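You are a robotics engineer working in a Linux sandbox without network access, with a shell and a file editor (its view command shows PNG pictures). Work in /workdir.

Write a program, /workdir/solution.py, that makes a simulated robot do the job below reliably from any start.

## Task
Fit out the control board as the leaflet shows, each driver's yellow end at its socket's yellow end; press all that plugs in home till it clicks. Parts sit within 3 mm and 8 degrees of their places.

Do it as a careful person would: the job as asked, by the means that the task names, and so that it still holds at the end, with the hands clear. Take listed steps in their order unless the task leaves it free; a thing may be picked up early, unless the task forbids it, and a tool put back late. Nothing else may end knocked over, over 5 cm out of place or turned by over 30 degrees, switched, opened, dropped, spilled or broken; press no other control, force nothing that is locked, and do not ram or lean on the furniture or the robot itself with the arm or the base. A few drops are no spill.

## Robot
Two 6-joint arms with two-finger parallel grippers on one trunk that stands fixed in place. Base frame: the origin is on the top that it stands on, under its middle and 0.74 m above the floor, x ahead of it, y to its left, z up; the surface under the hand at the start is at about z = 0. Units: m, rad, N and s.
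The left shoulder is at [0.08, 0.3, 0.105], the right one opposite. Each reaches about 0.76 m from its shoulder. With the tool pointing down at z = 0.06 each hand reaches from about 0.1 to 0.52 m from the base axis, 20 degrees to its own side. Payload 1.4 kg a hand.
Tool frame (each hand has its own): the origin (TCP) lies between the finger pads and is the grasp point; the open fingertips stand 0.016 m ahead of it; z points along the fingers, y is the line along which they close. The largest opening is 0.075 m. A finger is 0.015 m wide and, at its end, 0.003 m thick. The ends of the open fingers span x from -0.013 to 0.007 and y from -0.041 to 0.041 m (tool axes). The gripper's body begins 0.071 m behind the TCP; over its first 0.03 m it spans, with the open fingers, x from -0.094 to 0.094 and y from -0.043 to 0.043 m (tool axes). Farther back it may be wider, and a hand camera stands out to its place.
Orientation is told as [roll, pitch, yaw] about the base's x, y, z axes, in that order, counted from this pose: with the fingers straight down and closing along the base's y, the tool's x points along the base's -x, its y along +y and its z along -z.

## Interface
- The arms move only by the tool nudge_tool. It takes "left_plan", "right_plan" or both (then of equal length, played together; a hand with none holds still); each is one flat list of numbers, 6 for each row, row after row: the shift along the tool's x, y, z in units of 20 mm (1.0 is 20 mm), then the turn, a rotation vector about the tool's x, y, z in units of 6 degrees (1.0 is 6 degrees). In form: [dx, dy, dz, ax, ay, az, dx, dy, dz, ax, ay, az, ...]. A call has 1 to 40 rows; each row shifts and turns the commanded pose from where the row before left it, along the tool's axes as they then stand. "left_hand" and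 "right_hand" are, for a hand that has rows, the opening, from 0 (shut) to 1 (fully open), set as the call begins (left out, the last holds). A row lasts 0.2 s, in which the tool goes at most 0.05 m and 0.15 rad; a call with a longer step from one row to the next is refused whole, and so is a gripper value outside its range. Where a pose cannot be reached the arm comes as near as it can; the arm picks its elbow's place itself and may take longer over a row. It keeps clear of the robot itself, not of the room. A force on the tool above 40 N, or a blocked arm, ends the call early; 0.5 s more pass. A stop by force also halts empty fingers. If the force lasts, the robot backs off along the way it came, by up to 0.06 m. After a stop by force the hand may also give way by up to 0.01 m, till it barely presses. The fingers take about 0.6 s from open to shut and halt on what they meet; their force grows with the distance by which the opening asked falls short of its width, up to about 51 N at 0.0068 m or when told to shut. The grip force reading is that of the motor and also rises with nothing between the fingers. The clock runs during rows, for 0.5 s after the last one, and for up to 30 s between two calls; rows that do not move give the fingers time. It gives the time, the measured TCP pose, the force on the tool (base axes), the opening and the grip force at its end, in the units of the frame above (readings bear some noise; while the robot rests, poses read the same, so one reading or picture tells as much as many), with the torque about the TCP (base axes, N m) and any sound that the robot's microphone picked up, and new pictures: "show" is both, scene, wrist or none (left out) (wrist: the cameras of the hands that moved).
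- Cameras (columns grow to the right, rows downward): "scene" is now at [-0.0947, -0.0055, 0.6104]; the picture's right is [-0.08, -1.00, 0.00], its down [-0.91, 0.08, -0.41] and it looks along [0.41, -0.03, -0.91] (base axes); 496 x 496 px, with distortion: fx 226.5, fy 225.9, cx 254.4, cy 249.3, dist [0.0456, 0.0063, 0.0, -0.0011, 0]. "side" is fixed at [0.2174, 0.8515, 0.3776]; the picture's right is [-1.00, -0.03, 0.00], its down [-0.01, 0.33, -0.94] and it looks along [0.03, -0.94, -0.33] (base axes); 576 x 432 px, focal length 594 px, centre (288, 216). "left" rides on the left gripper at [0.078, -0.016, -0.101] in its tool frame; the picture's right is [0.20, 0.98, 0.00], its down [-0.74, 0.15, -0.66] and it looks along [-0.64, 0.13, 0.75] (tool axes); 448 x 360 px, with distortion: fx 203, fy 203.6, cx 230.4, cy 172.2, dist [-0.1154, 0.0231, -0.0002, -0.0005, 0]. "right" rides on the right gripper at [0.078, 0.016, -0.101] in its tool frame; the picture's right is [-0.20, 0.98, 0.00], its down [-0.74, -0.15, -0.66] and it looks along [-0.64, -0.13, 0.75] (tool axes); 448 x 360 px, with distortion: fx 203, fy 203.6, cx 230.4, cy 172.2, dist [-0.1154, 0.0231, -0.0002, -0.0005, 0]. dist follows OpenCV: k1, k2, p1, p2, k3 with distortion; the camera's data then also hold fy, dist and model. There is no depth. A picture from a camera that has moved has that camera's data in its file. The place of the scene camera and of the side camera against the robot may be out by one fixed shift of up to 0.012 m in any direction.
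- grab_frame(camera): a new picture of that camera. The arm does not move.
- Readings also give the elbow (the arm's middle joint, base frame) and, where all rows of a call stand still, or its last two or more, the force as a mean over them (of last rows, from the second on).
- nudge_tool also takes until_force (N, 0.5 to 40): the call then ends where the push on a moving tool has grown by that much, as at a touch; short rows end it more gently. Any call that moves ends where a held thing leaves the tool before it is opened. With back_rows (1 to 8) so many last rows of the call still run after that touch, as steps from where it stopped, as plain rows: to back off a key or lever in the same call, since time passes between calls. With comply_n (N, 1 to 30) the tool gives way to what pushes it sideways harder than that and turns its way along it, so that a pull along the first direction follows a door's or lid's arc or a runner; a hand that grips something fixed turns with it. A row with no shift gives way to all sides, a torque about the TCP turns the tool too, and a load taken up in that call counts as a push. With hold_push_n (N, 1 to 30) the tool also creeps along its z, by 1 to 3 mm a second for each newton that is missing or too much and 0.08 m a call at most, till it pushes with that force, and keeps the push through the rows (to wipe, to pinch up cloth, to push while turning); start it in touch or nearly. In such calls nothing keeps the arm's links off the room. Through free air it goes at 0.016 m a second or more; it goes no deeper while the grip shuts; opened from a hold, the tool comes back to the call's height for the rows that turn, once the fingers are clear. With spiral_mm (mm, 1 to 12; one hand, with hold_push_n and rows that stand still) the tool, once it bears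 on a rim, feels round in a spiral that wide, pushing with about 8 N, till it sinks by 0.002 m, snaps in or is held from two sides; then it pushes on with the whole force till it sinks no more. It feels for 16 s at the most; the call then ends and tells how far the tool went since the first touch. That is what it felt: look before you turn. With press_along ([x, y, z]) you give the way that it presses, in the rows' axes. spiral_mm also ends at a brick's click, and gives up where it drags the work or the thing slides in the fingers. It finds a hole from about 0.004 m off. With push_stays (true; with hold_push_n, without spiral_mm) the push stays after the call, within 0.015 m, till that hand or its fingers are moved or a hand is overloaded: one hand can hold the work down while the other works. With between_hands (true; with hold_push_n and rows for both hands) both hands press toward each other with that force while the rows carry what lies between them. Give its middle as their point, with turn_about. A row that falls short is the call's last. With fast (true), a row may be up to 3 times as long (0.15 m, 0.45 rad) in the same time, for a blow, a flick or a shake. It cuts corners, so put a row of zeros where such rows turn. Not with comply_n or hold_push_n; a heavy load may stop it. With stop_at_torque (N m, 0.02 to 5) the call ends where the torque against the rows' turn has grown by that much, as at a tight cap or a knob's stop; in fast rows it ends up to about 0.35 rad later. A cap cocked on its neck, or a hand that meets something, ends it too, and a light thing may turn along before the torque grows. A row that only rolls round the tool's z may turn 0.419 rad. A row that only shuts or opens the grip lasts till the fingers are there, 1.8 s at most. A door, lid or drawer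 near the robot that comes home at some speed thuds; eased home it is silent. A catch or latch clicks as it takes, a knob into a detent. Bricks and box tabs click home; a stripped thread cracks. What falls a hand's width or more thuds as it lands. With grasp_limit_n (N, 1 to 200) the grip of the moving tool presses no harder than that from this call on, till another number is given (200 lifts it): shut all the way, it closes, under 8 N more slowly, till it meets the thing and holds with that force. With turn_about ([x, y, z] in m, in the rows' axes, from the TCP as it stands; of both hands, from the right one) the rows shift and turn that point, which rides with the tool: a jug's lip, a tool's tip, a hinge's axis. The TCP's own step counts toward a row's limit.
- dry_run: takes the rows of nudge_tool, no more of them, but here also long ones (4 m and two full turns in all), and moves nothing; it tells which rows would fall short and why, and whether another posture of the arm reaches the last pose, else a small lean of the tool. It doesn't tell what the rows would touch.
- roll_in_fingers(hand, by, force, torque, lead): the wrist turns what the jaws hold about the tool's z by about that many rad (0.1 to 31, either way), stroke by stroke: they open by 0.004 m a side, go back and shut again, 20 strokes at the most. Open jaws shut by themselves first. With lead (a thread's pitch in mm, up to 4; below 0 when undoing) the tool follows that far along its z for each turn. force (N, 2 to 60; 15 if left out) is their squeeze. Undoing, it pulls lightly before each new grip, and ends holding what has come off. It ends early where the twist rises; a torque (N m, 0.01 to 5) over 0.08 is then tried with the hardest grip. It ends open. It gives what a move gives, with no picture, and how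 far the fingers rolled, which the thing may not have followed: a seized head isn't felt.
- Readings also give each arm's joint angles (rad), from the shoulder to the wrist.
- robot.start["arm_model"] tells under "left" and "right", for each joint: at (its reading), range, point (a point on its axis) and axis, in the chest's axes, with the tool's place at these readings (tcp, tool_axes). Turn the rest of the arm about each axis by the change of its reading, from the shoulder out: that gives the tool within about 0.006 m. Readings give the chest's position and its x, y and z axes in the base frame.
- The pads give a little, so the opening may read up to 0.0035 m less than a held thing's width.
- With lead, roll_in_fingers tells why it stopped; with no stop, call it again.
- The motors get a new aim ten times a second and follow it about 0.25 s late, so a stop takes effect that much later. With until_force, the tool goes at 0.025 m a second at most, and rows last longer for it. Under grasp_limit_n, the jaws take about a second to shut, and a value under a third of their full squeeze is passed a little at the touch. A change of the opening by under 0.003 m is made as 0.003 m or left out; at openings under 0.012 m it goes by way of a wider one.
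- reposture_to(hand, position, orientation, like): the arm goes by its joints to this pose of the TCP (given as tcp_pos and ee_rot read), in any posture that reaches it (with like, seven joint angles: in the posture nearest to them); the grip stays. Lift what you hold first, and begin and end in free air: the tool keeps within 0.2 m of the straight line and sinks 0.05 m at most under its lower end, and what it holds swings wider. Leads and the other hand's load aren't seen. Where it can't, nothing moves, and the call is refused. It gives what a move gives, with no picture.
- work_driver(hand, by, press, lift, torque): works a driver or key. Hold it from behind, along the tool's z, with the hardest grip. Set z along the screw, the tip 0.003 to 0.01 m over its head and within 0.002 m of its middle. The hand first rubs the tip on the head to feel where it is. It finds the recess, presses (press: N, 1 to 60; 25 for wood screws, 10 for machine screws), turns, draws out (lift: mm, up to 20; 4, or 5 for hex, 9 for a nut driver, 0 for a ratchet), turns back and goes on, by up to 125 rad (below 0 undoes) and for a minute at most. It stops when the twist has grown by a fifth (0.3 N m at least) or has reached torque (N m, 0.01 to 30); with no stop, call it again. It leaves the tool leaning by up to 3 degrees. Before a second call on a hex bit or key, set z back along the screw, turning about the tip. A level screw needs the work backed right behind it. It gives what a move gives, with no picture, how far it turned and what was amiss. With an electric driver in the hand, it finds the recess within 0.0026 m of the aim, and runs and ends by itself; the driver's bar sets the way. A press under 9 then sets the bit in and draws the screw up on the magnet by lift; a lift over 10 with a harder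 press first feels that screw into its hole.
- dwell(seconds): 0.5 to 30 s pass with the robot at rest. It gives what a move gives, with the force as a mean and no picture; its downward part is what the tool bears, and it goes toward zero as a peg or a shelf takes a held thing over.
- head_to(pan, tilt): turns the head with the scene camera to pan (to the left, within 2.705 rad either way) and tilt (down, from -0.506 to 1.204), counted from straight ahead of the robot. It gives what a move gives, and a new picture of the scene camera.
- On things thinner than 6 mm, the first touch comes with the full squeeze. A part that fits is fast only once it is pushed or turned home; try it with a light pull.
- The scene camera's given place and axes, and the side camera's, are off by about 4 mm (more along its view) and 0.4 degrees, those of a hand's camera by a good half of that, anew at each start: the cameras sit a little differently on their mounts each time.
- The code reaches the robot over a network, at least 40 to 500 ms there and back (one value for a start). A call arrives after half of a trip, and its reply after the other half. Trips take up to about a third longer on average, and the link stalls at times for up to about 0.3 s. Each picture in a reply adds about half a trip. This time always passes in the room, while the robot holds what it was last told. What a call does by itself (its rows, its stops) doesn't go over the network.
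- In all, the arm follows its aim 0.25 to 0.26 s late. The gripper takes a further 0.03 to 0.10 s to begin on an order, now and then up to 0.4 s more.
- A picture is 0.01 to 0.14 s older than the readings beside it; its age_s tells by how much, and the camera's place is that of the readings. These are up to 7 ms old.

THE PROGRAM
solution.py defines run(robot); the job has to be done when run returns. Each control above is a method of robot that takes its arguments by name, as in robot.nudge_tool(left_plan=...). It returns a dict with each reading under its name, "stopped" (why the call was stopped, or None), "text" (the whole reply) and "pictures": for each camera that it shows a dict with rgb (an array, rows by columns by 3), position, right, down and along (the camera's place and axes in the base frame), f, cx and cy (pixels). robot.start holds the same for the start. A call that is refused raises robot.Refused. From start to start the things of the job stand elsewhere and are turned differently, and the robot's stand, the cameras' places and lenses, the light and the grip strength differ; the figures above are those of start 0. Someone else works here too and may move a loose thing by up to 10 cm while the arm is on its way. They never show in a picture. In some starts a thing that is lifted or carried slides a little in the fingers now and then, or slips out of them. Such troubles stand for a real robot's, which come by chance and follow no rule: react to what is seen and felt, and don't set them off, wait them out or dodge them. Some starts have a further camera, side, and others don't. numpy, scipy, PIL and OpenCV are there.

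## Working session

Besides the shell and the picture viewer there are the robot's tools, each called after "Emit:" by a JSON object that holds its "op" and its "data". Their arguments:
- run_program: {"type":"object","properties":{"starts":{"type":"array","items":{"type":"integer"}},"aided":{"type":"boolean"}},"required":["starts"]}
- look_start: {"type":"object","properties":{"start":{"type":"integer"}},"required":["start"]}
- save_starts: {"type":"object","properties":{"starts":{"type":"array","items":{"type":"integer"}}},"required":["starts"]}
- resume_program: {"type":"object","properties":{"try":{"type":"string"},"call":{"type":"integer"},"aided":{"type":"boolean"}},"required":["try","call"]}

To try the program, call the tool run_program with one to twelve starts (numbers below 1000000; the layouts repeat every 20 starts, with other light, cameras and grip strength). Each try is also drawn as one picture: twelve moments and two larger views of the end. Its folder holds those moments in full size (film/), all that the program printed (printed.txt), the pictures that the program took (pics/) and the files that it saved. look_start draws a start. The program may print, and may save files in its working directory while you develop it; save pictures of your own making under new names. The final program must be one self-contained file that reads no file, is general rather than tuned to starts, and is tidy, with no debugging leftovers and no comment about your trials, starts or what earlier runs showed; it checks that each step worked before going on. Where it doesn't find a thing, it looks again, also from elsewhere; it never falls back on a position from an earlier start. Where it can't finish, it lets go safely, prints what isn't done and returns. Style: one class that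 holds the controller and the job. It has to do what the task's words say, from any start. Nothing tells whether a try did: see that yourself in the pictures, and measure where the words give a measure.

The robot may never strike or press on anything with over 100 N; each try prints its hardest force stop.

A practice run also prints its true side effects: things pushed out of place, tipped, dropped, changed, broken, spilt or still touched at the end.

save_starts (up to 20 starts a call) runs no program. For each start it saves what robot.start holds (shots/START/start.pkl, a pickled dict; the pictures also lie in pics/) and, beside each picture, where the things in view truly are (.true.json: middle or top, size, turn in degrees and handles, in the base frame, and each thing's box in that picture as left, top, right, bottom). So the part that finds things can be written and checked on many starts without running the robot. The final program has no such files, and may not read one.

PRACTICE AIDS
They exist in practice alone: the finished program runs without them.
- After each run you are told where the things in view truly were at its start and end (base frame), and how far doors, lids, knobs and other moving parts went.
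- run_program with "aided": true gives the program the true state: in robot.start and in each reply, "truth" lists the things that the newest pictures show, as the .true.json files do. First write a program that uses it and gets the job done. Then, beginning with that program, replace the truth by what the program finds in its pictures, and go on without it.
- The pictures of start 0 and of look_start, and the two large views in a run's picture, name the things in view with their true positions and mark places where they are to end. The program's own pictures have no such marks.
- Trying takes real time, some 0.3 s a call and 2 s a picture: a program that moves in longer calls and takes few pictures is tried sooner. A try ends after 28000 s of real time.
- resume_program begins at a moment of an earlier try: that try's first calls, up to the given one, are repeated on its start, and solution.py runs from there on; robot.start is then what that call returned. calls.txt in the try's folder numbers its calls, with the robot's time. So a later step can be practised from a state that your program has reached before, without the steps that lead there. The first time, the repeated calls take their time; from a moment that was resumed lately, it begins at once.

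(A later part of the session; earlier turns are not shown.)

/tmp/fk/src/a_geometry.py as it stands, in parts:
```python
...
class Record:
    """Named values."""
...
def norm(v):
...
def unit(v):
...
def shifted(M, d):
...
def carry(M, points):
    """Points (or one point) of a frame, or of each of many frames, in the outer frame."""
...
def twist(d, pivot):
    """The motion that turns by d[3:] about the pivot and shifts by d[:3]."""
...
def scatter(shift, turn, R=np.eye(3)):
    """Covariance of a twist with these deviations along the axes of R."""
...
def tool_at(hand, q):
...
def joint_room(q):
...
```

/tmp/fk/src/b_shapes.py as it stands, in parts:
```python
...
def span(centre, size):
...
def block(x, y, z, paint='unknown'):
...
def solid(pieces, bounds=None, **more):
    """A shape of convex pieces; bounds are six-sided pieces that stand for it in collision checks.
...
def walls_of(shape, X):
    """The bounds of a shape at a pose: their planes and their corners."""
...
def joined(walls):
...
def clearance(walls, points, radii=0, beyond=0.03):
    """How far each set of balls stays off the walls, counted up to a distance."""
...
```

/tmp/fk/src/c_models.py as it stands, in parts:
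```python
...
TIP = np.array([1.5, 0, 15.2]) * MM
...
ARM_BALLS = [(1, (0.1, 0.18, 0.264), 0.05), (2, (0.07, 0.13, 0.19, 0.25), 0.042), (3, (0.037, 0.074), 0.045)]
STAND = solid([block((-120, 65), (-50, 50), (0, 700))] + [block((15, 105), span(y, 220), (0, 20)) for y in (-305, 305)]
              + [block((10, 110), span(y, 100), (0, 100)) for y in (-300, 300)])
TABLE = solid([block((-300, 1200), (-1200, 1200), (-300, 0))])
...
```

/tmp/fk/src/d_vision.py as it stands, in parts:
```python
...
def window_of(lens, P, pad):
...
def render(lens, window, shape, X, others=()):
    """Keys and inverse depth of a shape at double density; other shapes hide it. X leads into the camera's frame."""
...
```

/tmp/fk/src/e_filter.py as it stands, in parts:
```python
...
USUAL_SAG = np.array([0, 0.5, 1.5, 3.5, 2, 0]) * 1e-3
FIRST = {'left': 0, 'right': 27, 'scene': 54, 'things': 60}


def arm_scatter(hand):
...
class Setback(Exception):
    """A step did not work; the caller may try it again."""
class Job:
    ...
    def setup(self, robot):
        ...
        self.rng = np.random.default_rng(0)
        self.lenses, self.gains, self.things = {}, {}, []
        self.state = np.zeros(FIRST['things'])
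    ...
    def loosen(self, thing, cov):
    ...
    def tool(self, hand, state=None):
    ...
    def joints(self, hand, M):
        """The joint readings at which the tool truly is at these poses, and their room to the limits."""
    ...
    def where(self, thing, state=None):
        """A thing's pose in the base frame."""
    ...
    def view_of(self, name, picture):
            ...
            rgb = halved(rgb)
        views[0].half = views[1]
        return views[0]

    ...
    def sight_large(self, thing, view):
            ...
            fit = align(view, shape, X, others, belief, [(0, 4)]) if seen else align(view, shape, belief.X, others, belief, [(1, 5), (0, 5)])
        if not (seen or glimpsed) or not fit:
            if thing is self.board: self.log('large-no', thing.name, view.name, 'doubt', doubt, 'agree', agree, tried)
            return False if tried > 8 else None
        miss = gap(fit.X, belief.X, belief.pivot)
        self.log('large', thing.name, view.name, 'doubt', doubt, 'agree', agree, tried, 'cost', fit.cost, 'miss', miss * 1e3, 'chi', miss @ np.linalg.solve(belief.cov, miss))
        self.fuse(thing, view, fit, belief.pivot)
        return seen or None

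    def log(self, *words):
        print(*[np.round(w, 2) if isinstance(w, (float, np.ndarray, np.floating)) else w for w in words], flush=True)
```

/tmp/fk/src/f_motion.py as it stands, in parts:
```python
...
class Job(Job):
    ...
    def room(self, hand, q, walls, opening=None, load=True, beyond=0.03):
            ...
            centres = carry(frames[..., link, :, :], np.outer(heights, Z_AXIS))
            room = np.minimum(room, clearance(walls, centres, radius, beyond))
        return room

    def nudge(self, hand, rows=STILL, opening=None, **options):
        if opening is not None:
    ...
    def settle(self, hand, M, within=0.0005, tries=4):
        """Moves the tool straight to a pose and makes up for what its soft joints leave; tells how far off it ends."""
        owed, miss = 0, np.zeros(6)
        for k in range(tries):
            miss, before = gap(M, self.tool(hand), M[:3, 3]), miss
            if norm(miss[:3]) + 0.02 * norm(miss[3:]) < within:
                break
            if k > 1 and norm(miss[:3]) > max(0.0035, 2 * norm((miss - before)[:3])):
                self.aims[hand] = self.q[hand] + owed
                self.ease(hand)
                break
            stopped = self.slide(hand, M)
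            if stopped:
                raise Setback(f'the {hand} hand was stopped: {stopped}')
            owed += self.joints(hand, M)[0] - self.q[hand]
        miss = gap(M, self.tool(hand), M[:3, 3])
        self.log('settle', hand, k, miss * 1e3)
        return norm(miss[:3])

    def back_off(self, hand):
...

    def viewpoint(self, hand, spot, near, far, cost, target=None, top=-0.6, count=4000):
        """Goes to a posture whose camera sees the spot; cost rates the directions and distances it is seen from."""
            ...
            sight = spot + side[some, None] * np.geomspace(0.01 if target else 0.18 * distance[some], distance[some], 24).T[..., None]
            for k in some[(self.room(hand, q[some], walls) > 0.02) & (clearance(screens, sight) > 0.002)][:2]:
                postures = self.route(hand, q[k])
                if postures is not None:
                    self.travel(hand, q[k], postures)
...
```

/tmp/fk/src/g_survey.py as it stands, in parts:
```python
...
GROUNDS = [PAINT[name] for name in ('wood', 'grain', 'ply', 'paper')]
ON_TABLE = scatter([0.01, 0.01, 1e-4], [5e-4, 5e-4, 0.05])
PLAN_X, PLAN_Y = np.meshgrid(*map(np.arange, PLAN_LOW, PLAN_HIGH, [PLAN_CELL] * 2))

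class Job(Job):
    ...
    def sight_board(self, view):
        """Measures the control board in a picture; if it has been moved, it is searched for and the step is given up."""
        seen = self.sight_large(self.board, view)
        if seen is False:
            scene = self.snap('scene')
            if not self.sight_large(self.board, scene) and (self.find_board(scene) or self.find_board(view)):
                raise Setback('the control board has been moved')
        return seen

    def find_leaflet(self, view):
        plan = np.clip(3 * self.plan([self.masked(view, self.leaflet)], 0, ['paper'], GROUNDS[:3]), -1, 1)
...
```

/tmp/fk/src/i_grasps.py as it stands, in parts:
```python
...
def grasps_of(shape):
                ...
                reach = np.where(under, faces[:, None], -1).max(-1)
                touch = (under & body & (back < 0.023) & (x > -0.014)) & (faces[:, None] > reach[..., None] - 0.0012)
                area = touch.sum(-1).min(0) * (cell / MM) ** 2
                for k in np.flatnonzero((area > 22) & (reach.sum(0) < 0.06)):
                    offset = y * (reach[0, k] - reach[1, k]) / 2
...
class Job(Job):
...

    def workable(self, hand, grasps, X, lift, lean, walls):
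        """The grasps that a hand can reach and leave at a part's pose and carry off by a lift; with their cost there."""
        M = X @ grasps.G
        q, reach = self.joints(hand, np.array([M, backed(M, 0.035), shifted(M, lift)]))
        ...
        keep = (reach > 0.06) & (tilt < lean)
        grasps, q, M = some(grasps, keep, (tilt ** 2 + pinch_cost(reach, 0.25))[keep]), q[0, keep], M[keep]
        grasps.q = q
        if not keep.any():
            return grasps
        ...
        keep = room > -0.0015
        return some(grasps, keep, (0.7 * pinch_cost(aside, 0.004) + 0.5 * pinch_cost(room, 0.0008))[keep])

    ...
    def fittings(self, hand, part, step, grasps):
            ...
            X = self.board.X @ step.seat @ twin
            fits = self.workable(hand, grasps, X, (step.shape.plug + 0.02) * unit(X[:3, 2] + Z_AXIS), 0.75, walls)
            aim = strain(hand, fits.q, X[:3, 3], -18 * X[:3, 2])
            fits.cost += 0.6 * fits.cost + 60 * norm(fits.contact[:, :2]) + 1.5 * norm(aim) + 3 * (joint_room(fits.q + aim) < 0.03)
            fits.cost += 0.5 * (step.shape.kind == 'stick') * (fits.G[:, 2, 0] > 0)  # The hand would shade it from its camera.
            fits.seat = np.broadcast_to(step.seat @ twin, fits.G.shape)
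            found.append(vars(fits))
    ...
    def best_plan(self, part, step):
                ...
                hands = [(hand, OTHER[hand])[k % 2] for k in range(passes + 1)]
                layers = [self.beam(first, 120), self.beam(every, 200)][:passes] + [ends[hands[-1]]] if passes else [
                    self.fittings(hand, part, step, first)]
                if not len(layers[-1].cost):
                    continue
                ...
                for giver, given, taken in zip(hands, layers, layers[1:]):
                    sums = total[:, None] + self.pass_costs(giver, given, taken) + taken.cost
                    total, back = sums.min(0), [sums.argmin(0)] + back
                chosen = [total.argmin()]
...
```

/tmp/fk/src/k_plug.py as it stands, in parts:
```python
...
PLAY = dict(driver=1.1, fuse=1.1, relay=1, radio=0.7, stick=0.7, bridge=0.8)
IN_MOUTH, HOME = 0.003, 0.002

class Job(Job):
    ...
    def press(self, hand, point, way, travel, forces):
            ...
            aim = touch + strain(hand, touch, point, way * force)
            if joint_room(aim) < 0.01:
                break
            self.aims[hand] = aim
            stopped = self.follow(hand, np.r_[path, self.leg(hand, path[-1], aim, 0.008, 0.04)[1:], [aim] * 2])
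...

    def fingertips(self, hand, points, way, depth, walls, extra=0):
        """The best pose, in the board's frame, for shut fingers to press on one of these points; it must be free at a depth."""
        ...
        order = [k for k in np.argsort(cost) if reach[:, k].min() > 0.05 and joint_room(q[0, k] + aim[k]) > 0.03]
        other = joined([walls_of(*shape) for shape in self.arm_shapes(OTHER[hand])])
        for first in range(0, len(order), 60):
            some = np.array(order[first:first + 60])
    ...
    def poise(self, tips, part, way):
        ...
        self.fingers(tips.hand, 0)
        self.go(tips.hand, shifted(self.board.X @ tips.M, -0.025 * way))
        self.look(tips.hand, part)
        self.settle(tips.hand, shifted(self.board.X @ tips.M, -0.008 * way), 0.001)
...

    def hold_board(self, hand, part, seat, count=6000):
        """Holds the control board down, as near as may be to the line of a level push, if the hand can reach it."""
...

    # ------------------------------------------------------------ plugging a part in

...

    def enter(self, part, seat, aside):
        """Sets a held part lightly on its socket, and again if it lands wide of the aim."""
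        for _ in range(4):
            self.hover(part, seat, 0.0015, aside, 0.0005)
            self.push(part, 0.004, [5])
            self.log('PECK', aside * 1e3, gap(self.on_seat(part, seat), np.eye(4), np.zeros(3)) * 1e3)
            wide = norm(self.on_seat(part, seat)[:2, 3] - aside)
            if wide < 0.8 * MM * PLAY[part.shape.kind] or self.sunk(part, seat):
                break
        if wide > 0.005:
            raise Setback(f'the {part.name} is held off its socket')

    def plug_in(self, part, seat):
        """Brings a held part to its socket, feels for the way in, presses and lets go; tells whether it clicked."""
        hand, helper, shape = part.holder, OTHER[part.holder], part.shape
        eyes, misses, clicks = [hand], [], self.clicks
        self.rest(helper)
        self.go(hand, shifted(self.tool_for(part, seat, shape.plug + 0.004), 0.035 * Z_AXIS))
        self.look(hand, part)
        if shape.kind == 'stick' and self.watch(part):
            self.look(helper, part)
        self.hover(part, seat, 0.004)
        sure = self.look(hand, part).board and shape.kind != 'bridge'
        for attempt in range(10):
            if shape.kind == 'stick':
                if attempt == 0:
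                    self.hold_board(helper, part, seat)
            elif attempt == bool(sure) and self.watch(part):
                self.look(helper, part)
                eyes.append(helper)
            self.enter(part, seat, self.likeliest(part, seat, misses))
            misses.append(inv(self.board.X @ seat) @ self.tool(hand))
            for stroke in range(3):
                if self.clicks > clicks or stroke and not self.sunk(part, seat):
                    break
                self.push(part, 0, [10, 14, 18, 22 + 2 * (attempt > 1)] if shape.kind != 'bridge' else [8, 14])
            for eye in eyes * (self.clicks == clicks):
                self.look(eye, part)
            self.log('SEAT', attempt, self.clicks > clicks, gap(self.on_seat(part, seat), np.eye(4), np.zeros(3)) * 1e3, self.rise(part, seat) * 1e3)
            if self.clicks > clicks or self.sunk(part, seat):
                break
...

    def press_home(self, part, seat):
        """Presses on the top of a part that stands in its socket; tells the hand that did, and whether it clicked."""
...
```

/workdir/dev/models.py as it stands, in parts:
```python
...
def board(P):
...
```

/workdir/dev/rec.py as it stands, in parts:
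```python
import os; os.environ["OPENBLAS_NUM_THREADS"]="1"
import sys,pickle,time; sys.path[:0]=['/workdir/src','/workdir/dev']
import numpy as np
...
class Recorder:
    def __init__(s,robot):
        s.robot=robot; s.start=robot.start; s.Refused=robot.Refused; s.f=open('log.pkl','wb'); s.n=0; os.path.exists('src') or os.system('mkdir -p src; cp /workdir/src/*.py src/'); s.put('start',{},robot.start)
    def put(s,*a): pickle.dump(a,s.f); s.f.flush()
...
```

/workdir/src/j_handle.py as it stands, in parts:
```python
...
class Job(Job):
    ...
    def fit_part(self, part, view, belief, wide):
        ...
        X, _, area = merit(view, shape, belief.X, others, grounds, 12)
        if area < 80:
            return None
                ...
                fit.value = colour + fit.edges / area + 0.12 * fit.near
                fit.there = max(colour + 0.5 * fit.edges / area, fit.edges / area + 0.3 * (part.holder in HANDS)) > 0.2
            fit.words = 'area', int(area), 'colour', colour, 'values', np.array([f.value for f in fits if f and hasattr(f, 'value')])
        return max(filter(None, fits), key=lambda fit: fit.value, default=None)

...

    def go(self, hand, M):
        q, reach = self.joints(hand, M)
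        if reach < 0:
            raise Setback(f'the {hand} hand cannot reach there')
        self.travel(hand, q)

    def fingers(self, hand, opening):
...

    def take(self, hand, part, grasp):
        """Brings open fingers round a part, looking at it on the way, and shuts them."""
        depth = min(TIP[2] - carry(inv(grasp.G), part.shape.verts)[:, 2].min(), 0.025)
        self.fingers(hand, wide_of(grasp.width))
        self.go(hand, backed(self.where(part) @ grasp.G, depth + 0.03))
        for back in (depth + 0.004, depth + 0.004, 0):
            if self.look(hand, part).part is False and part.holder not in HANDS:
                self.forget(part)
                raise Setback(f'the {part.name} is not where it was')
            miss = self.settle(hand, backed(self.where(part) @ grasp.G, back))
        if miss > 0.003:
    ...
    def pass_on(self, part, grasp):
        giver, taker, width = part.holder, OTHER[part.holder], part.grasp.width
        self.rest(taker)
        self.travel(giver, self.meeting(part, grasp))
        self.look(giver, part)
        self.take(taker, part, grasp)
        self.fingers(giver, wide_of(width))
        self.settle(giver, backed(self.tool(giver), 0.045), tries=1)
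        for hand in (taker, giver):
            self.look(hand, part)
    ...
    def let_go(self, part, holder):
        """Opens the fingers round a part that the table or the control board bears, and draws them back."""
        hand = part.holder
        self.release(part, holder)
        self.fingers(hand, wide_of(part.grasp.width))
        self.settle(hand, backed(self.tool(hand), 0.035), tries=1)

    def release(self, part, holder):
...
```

```bash
cd /workdir; cp -r src /tmp/src_021; cat dev/sub.py; cat > /tmp/e1.py <<'EOF'
import sys; sys.path.insert(0,'/workdir/dev')
from sub import *
S='/workdir/src/'
# ---- robot shape, motion
sub(S+'c_models.py',"""STAND = solid([block((-120, 65), (-50, 50), (0, 700))] + [block((15, 105), span(y, 220), (0, 20)) for y in (-305, 305)]
              + [block((10, 110), span(y, 100), (0, 100)) for y in (-300, 300)])""",
"""STAND = solid([block((-120, 65), (-50, 50), (0, 700)), block((-120, 55), (-300, 300), (0, 125))]
              + [block((15, 105), span(y, 220), (0, 20)) for y in (-305, 305)]
              + [block((10, 110), span(y, 100), (0, 100)) for y in (-300, 300)])""")
sub(S+'f_motion.py',"""            room = np.minimum(room, clearance(walls, centres, radius, beyond))
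        return room
""","""            room = np.minimum(room, clearance(walls, centres, radius, beyond))
        camera = carry(inv(frames[..., 1, :, :]) @ frames[..., -1, :, :], self.mounts[hand][:3, 3])
        return np.minimum(room, norm(camera - np.clip(camera, 0, UPPER_ARM * Z_AXIS)) - 0.07)
""")
sub(S+'f_motion.py',"""        owed, miss = 0, np.zeros(6)
        for k in range(tries):
            miss, before = gap(M, self.tool(hand), M[:3, 3]), miss
            if norm(miss[:3]) + 0.02 * norm(miss[3:]) < within:
                break
            if k > 1 and norm(miss[:3]) > max(0.0035, 2 * norm((miss - before)[:3])):
                self.aims[hand] = self.q[hand] + owed
                self.ease(hand)
                break
            stopped = self.slide(hand, M)
            if stopped:
                raise Setback(f'the {hand} hand was stopped: {stopped}')
            owed += self.joints(hand, M)[0] - self.q[hand]
        miss = gap(M, self.tool(hand), M[:3, 3])
        self.log('settle', hand, k, miss * 1e3)
        return norm(miss[:3])
""","""        miss, owed = gap(M, self.tool(hand), M[:3, 3]), np.zeros(6)
        for k in range(tries):
            if norm(miss[:3]) + 0.02 * norm(miss[3:]) < within:
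                break
            stopped = self.slide(hand, M)
            if stopped:
                raise Setback(f'the {hand} hand was stopped: {stopped}')
            miss = gap(M, self.tool(hand), M[:3, 3])
            owed = miss + owed * (miss[:3] @ owed[:3] > 0)
            if 0.0035 < norm(miss[:3]) < 0.7 * norm(owed[:3]) > 0.007:  # Something holds it off.
                self.aims[hand] = self.joints(hand, twist(owed, M[:3, 3]) @ self.tool(hand))[0]
                self.ease(hand)
                self.log('blocked', hand, owed * 1e3)
                break
        self.log('settle', hand, k, miss * 1e3)
        return norm(miss[:3])
""")
sub(S+'f_motion.py',"""    def viewpoint(self, hand, spot, near, far, cost, target=None, top=-0.6, count=4000):""",
"""    def showing(self, hand, q, part):
        \"\"\"The share of a part that a hand's camera would see from a posture.\"\"\"
        view, lens = Record(name=hand, q={**self.q, hand: q}, opening=self.opening), self.lens[hand]
        X = inv(self.camera(view)) @ self.where(part)
        window = window_of(lens, carry(X, part.shape.verts), 1)
        seen, whole = ((render(lens, window, part.shape, X, others)[0] > 1).sum() for others in (self.others(view, part), ()))
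        return seen / (whole + 1)

    def viewpoint(self, hand, spot, near, far, cost, target=None, top=-0.6, count=4000):""")
sub(S+'f_motion.py',"""            for k in some[(self.room(hand, q[some], walls) > 0.02) & (clearance(screens, sight) > 0.002)][:2]:
                postures = self.route(hand, q[k])
""","""            free = some[(self.room(hand, q[some], walls) > 0.02) & (clearance(screens, sight) > 0.002)]
            for k in [k for k in free[:8] if not target or self.showing(hand, q[k], target) > 0.35][:2]:
                postures = self.route(hand, q[k])
""")
sub(S+'e_filter.py',"self.lenses, self.gains, self.things = {}, {}, []","self.lenses, self.lens, self.gains, self.things, self.shunned = {}, {}, {}, [], []")
sub(S+'e_filter.py',"""        views[0].half = views[1]
""","""        views[0].half, self.lens[name] = views[1], views[0].lens
""")
sub(S+'e_filter.py',"""        if not (seen or glimpsed) or not fit:
            if thing is self.board: self.log('large-no', thing.name, view.name, 'doubt', doubt, 'agree', agree, tried)
            return False if tried > 8 else None
        miss = gap(fit.X, belief.X, belief.pivot)
        self.log('large', thing.name, view.name, 'doubt', doubt, 'agree', agree, tried, 'cost', fit.cost, 'miss', miss * 1e3, 'chi', miss @ np.linalg.solve(belief.cov, miss))
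""","""        if not (seen or glimpsed) or not fit:
            if thing is self.board: self.log('large-no', thing.name, view.name, 'doubt', doubt, 'agree', agree, tried)
            return False if tried > 8 else None
        miss = gap(fit.X, belief.X, belief.pivot)
        surprise = miss @ np.linalg.solve(belief.cov, miss)
        self.log('large', thing.name, view.name, 'doubt', doubt, 'agree', agree, tried, 'cost', fit.cost, 'miss', miss * 1e3, 'chi', surprise)
        if not seen and (fit.cost > 1.25 or surprise > 8):
            return False
        self.loosen(thing, ON_TABLE / 10 * (surprise > 15))
""")
sub(S+'e_filter.py',"""FIRST = {'left': 0, 'right': 27, 'scene': 54, 'things': 60}
""","""FIRST = {'left': 0, 'right': 27, 'scene': 54, 'things': 60}
ON_TABLE = scatter([0.01, 0.01, 1e-4], [5e-4, 5e-4, 0.05])
""")
sub(S+'g_survey.py',"""ON_TABLE = scatter([0.01, 0.01, 1e-4], [5e-4, 5e-4, 0.05])
""","")
sub(S+'g_survey.py',"""        seen = self.sight_large(self.board, view)
        if seen is False:
            scene = self.snap('scene')
            if not self.sight_large(self.board, scene) and (self.find_board(scene) or self.find_board(view)):
                raise Setback('the control board has been moved')
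        return seen
""","""        seen = self.sight_large(self.board, view)
        if seen is False:
            before, scene = carry(self.board.X, self.board.shape.marks), view if view.name == 'scene' else self.snap('scene')
            if not self.sight_large(self.board, scene) and (self.find_board(scene) or self.find_board(view)):
                if norm(carry(self.board.X, self.board.shape.marks) - before).max() > 0.004:
                    raise Setback('the control board has been moved')
        return seen
""")
# ---- grasps
sub(S+'i_grasps.py',"touch = (under & body & (back < 0.023) & (x > -0.014))","touch = (under & body & (abs(back - 0.0125) < 0.0105) & (x > -0.014))")
sub(S+'i_grasps.py',"(area > 22)","(area > 14)")
sub(S+'i_grasps.py',"""        grasps, q, M = some(grasps, keep, (tilt ** 2 + pinch_cost(reach, 0.25))[keep]), q[0, keep], M[keep]
        grasps.q = q
""","""        cost = tilt ** 2 + pinch_cost(reach, 0.25) + self.distrust(hand, grasps)
        grasps, q, M = some(grasps, keep, cost[keep]), q[0, keep], M[keep]
        grasps.q = q
""")
sub(S+'i_grasps.py',"""    def workable(self, hand, grasps, X, lift, lean, walls):
        \"\"\"The grasps that a hand can reach and leave at a part's pose and carry off by a lift; with their cost there.\"\"\"
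""","""    def distrust(self, hand, grasps):
        \"\"\"The cost of grasps that are like those with which a hand has lately failed.\"\"\"
        cost = np.zeros(len(grasps.G))
        for G in [G for failed, G in self.shunned if failed == hand]:
            apart = norm(carry(grasps.G, TIP) - carry(G, TIP)) / 0.006, norm(norm(grasps.G[:, :3, :3] - G[:3, :3])) / 0.6
            cost += 0.4 + 2 * np.exp(-apart[0] ** 2 - apart[1] ** 2)
        return cost

    def workable(self, hand, grasps, X, lift, lean, walls, spare=0.0008):
        \"\"\"The grasps that a hand can reach and leave at a part's pose and carry off by a lift; with their cost there.\"\"\"
""")
sub(S+'i_grasps.py',"0.5 * pinch_cost(room, 0.0008))[keep])","(0.4 + 200 * spare) * pinch_cost(room, spare))[keep])")
sub(S+'i_grasps.py',"unit(X[:3, 2] + Z_AXIS), 0.75, walls)","unit(X[:3, 2] + Z_AXIS), 0.75, walls, 0.006)")
sub(S+'i_grasps.py',"""            fits.cost += 0.5 * (step.shape.kind == 'stick') * (fits.G[:, 2, 0] > 0)  # The hand would shade it from its camera.
""","""            if step.shape.kind == 'stick' and len(fits.q):
                fits.cost += 0.5 * (fits.G[:, 2, 0] > 0)  # The hand would shade it from its camera.
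                fits.cost += min(self.holding(OTHER[hand], step.seat, fits.q[fits.cost.argmin()]).cost, 7)
""")
sub(S+'i_grasps.py',"""                    sums = total[:, None] + self.pass_costs(giver, given, taken) + taken.cost
""","""                    sums = total[:, None] + self.pass_costs(giver, given, taken) + taken.cost
""")
sub(S+'i_grasps.py',"""                layers = [self.beam(first, 120), self.beam(every, 200)][:passes] + [ends[hands[-1]]] if passes else [
                    self.fittings(hand, part, step, first)]
""","""                between = self.beam(some(every, slice(None), self.distrust(OTHER[hand], every)), 200)
                layers = [self.beam(first, 120), between][:passes] + [ends[hands[-1]]] if passes else [
                    self.fittings(hand, part, step, first)]
""")
# ---- handling
sub(S+'j_handle.py',"if area < 80:","if area < (450 if shape.kind in PLAIN else 80):")
sub(S+'j_handle.py',"fit.edges / area + 0.3 * (part.holder in HANDS)) > 0.2","fit.edges / area + 0.3 * (part.holder in HANDS)) > 0.2 - 0.5 * fit.near")
sub(S+'j_handle.py',"key=lambda fit: fit.value, default=None)","key=lambda fit: (fit.there, fit.value), default=None)")
sub(S+'j_handle.py',"""    def go(self, hand, M):
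        q, reach = self.joints(hand, M)
        if reach < 0:
            raise Setback(f'the {hand} hand cannot reach there')
        self.travel(hand, q)
""","""    def approach(self, hand, M, away):
        \"\"\"Goes to a pose that lies off M by a move, or by as much of it as the arm can reach.\"\"\"
        q, reach = self.joints(hand, shifted(M, np.linspace(0, 1, 8)[:, None] * away))
        if reach[0] < 0:
            raise Setback(f'the {hand} hand cannot reach there')
        self.travel(hand, q[np.cumprod(reach[1:] > 0.03).sum()])
""")
sub(S+'j_handle.py',"""        self.go(hand, backed(self.where(part) @ grasp.G, depth + 0.03))
""","""        M = backed(self.where(part) @ grasp.G, depth + 0.004)
        self.approach(hand, M, -0.026 * M[:3, 2])
""")
sub(S+'j_handle.py',"""        self.fingers(giver, wide_of(width))
        self.settle(giver, backed(self.tool(giver), 0.045), tries=1)
""","""        self.withdraw(giver, width, 0.045)
""")
sub(S+'j_handle.py',"""        hand = part.holder
        self.release(part, holder)
        self.fingers(hand, wide_of(part.grasp.width))
        self.settle(hand, backed(self.tool(hand), 0.035), tries=1)
""","""        hand = part.holder
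        self.release(part, holder)
        self.withdraw(hand, part.grasp.width, 0.035)
""")
sub(S+'j_handle.py',"""    def take(self, hand, part, grasp):""","""    def withdraw(self, hand, width, distance):
        \"\"\"Opens the fingers and draws them back; the robot may halt once as the thing leaves them.\"\"\"
        self.nudge(hand, STILL * 3, wide_of(width))
        M = backed(self.tool(hand), distance)
        if self.slide(hand, M):
            self.slide(hand, M)

    def take(self, hand, part, grasp):""")
sub(S+'j_handle.py',"""                self.forget(part)
                return
        raise Setback(f'there is no free spot""","""                self.forget(part)
                return self.shunned.clear()
        raise Setback(f'there is no free spot""")
sub(S+'j_handle.py',"""        \"\"\"Brings open fingers round a part, looking at it on the way, and shuts them.\"\"\"
""","""        \"\"\"Brings open fingers round a part, looking at it on the way, and shuts them.\"\"\"
        self.trying = hand, grasp.G
""")
sub(S+'j_handle.py',"""        self.rest(taker)
        self.travel(giver, self.meeting""","""        self.trying = taker, grasp.G
        self.rest(taker)
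        self.travel(giver, self.meeting""")
EOF
python3 /tmp/e1.py
```

```text
def sub(path,a,b,n=1):
    path='/workdir/'+path; s=open(path).read(); assert a in s,(path,a); open(path,'w').write(s.replace(a,b,n))
def between(path,a,b,new):
    path='/workdir/'+path; s=open(path).read(); i=s.index(a); k=s.index(b,i) if b else len(s); open(path,'w').write(s[:i]+new+s[k:])Traceback (most recent call last):
  File "/tmp/e1.py", line 5, in <module>
    sub(S+'c_models.py',"""STAND = solid([block((-120, 65), (-50, 50), (0, 700))] + [block((15, 105), span(y, 220), (0, 20)) for y in (-305, 305)]
    ~~~^^^^^^^^^^^^^^^^^^^^^^^^^^^^^^^^^^^^^^^^^^^^^^^^^^^^^^^^^^^^^^^^^^^^^^^^^^^^^^^^^^^^^^^^^^^^^^^^^^^^^^^^^^^^^^^^^^^^^^^^^^^^^^^^^^^^^^^^^^^
                  + [block((10, 110), span(y, 100), (0, 100)) for y in (-300, 300)])""",
                  ^^^^^^^^^^^^^^^^^^^^^^^^^^^^^^^^^^^^^^^^^^^^^^^^^^^^^^^^^^^^^^^^^^^^^^
    """STAND = solid([block((-120, 65), (-50, 50), (0, 700)), block((-120, 55), (-300, 300), (0, 125))]
    ^^^^^^^^^^^^^^^^^^^^^^^^^^^^^^^^^^^^^^^^^^^^^^^^^^^^^^^^^^^^^^^^^^^^^^^^^^^^^^^^^^^^^^^^^^^^^^^^^^^
                  + [block((15, 105), span(y, 220), (0, 20)) for y in (-305, 305)]
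                  ^^^^^^^^^^^^^^^^^^^^^^^^^^^^^^^^^^^^^^^^^^^^^^^^^^^^^^^^^^^^^^^^
                  + [block((10, 110), span(y, 100), (0, 100)) for y in (-300, 300)])""")
                  ^^^^^^^^^^^^^^^^^^^^^^^^^^^^^^^^^^^^^^^^^^^^^^^^^^^^^^^^^^^^^^^^^^^^^^
  File "/workdir/dev/sub.py", line 2, in sub
    path='/workdir/'+path; s=open(path).read(); assert a in s,(path,a); open(path,'w').write(s.replace(a,b,n))
                             ~~~~^^^^^^
FileNotFoundError: [Errno 2] No such file or directory: '/workdir//workdir/src/c_models.py'
```

```bash
cd /workdir; sed -i "s#S='/workdir/src/'#S='src/'#; s/self.nudge(hand, STILL \* 3, wide_of(width))/self.fingers(hand, wide_of(width))/" /tmp/e1.py; python3 /tmp/e1.py; cat > /tmp/e2.py <<'EOF'
import sys; sys.path.insert(0,'/workdir/dev')
from sub import *
S='src/'
sub(S+'j_handle.py',"""                self.forget(part)
                return self.shunned.clear()
""","""                self.forget(part)
                self.shunned.clear()
                return
""")
sub(S+'k_plug.py',"""            if joint_room(aim) < 0.01:
                break
""","""            if joint_room(aim) < 0.01 or norm((tool_at(hand, aim) - tool_at(hand, touch))[:3, 3]) > MOST_STRAIN:
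                break
""")
sub(S+'k_plug.py',"IN_MOUTH, HOME = 0.003, 0.002","IN_MOUTH, HOME, MOST_STRAIN = 0.003, 0.002, 0.12")
sub(S+'k_plug.py',"def fingertips(self, hand, points, way, depth, walls, extra=0):","def fingertips(self, hand, points, way, depth, walls, extra=0, other=None):")
sub(S+'k_plug.py',"""        other = joined([walls_of(*shape) for shape in self.arm_shapes(OTHER[hand])])
""","""        other = joined([walls_of(*shape) for shape in self.arm_shapes(OTHER[hand], other)])
""")
sub(S+'k_plug.py',"""        self.go(tips.hand, shifted(self.board.X @ tips.M, -0.025 * way))
""","""        self.approach(tips.hand, shifted(self.board.X @ tips.M, -0.008 * way), -0.017 * way)
""")
between(S+'k_plug.py',"    def hold_board(","    # ------------------------------------------------------------ plugging",'''    def holding(self, hand, seat, q, count=4000):
        """How a hand can hold the control board down near the line of a level push, with the other arm at a posture."""
        spots = np.c_[self.rng.uniform((-0.02, -0.068), (0.108, 0.068), (count, 2)), np.full(count, 0.04)]
        other = Record(q={OTHER[hand]: q}, opening={OTHER[hand]: 0.02})
        return self.fingertips(hand, carry(self.board.X, spots), -Z_AXIS, -0.005, self.walls(None), 20 * abs(spots[:, 0] - seat[0, 3]), other)

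    def hold_board(self, hand, part, seat):
        tips = self.holding(hand, seat, self.q[OTHER[hand]])
        self.log('hold', hand, tips.cost, tips.M[:3, 3] if np.isfinite(tips.cost) else '')
        if not np.isfinite(tips.cost):
            raise Setback(f'the {hand} hand cannot hold the control board')
        self.poise(tips, part, -Z_AXIS)
        self.press_with_tips(tips, -Z_AXIS, [10, 16, 21, 26])

''')
between(S+'k_plug.py',"    def enter(","    def press_home(",'''    def enter(self, part, seat, aside):
        """Sets a held part lightly on its socket, and again if it lands wide of the aim."""
        for _ in range(4):
            self.hover(part, seat, 0.0015, aside, 0.0005)
            self.push(part, np.clip(self.on_seat(part, seat)[2, 3] - part.shape.plug + 0.0025, 0.002, 0.008), [5])
            self.log('PECK', aside * 1e3, gap(self.on_seat(part, seat), np.eye(4), np.zeros(3)) * 1e3)
            wide = norm(self.on_seat(part, seat)[:2, 3] - aside)
            if wide < 0.8 * MM * PLAY[part.shape.kind] or self.sunk(part, seat):
                break
        if wide > 0.005:
            raise Setback(f'the {part.name} is held off its socket')

    def caught(self, part, seat):
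        """Whether the socket keeps a held part against a light pull."""
        hand, X = part.holder, self.where(part)
        self.press(hand, X[:3, 3], X[:3, 2], 0.007, [2])
        self.ease(hand)
        self.log('PULL', (self.where(part) - X)[:3, 3] @ X[:3, 2] * 1e3)
        return (self.where(part) - X)[:3, 3] @ X[:3, 2] < 0.002

    def plug_in(self, part, seat):
        """Brings a held part to its socket, feels for the way in, presses and lets go; tells whether it clicked."""
        hand, helper, shape = part.holder, OTHER[part.holder], part.shape
        eyes, misses, clicks, self.trying = [hand], [], self.clicks, (hand, inv(part.X))
        self.rest(helper)
        self.approach(hand, self.tool_for(part, seat, shape.plug + 0.004), 0.035 * Z_AXIS)
        self.look(hand, part)
        if shape.kind == 'stick' and self.watch(part):
            self.look(helper, part)
        self.hover(part, seat, 0.004)
        sure = self.look(hand, part).board and shape.kind != 'bridge'
        for attempt in range(10 if shape.kind == 'stick' else 6):
            if shape.kind == 'stick':
                if attempt == 0:
                    self.hold_board(helper, part, seat)
            elif attempt == bool(sure) and self.watch(part):
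                self.look(helper, part)
                eyes.append(helper)
            self.enter(part, seat, self.likeliest(part, seat, misses))
            misses.append(inv(self.board.X @ seat) @ self.tool(hand))
            for stroke in range(1 if shape.kind == 'bridge' else 3):
                if self.clicks > clicks or stroke and not self.sunk(part, seat):
                    break
                firm = shape.kind not in ('stick', 'bridge') or shape.kind == 'stick' and self.sunk(part, seat)
                self.push(part, 0, [10, 14, 18, 22 + 2 * (attempt > 1)] if firm else [8, 13])
            for eye in eyes * (self.clicks == clicks):
                self.look(eye, part)
            self.log('SEAT', attempt, self.clicks > clicks, gap(self.on_seat(part, seat), np.eye(4), np.zeros(3)) * 1e3, self.rise(part, seat) * 1e3)
            if self.clicks > clicks or self.sunk(part, seat):
                break
            rim = self.tool(hand)
            if self.caught(part, seat):
                break
            self.bear(part, seat, rim)
        else:
            raise Setback(f'the {part.name} does not go in')
        self.let_go(part, 'board')
        self.ease(helper)
        return self.clicks > clicks

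''')
EOF
python3 /tmp/e2.py; grep -n "def bear" -A6 src/k_plug.py
```

```text
103:    def bear(self, part, seat):
104-        """Takes in that a part stands on the rim of its socket."""
105-        X, axis = seat @ pose(p=part.shape.plug * Z_AXIS), np.r_[seat[:3, 2], 0, 0, 0]
106-        self.loosen(part, IN_FINGERS / 2)
107-        self.fuse(part, self.board, Record(X=X, info=np.outer(axis, axis) / 0.0006 ** 2, pull=np.zeros(6)), X[:3, 3])
108-
109-    def likeliest(self, part, seat, misses):
```

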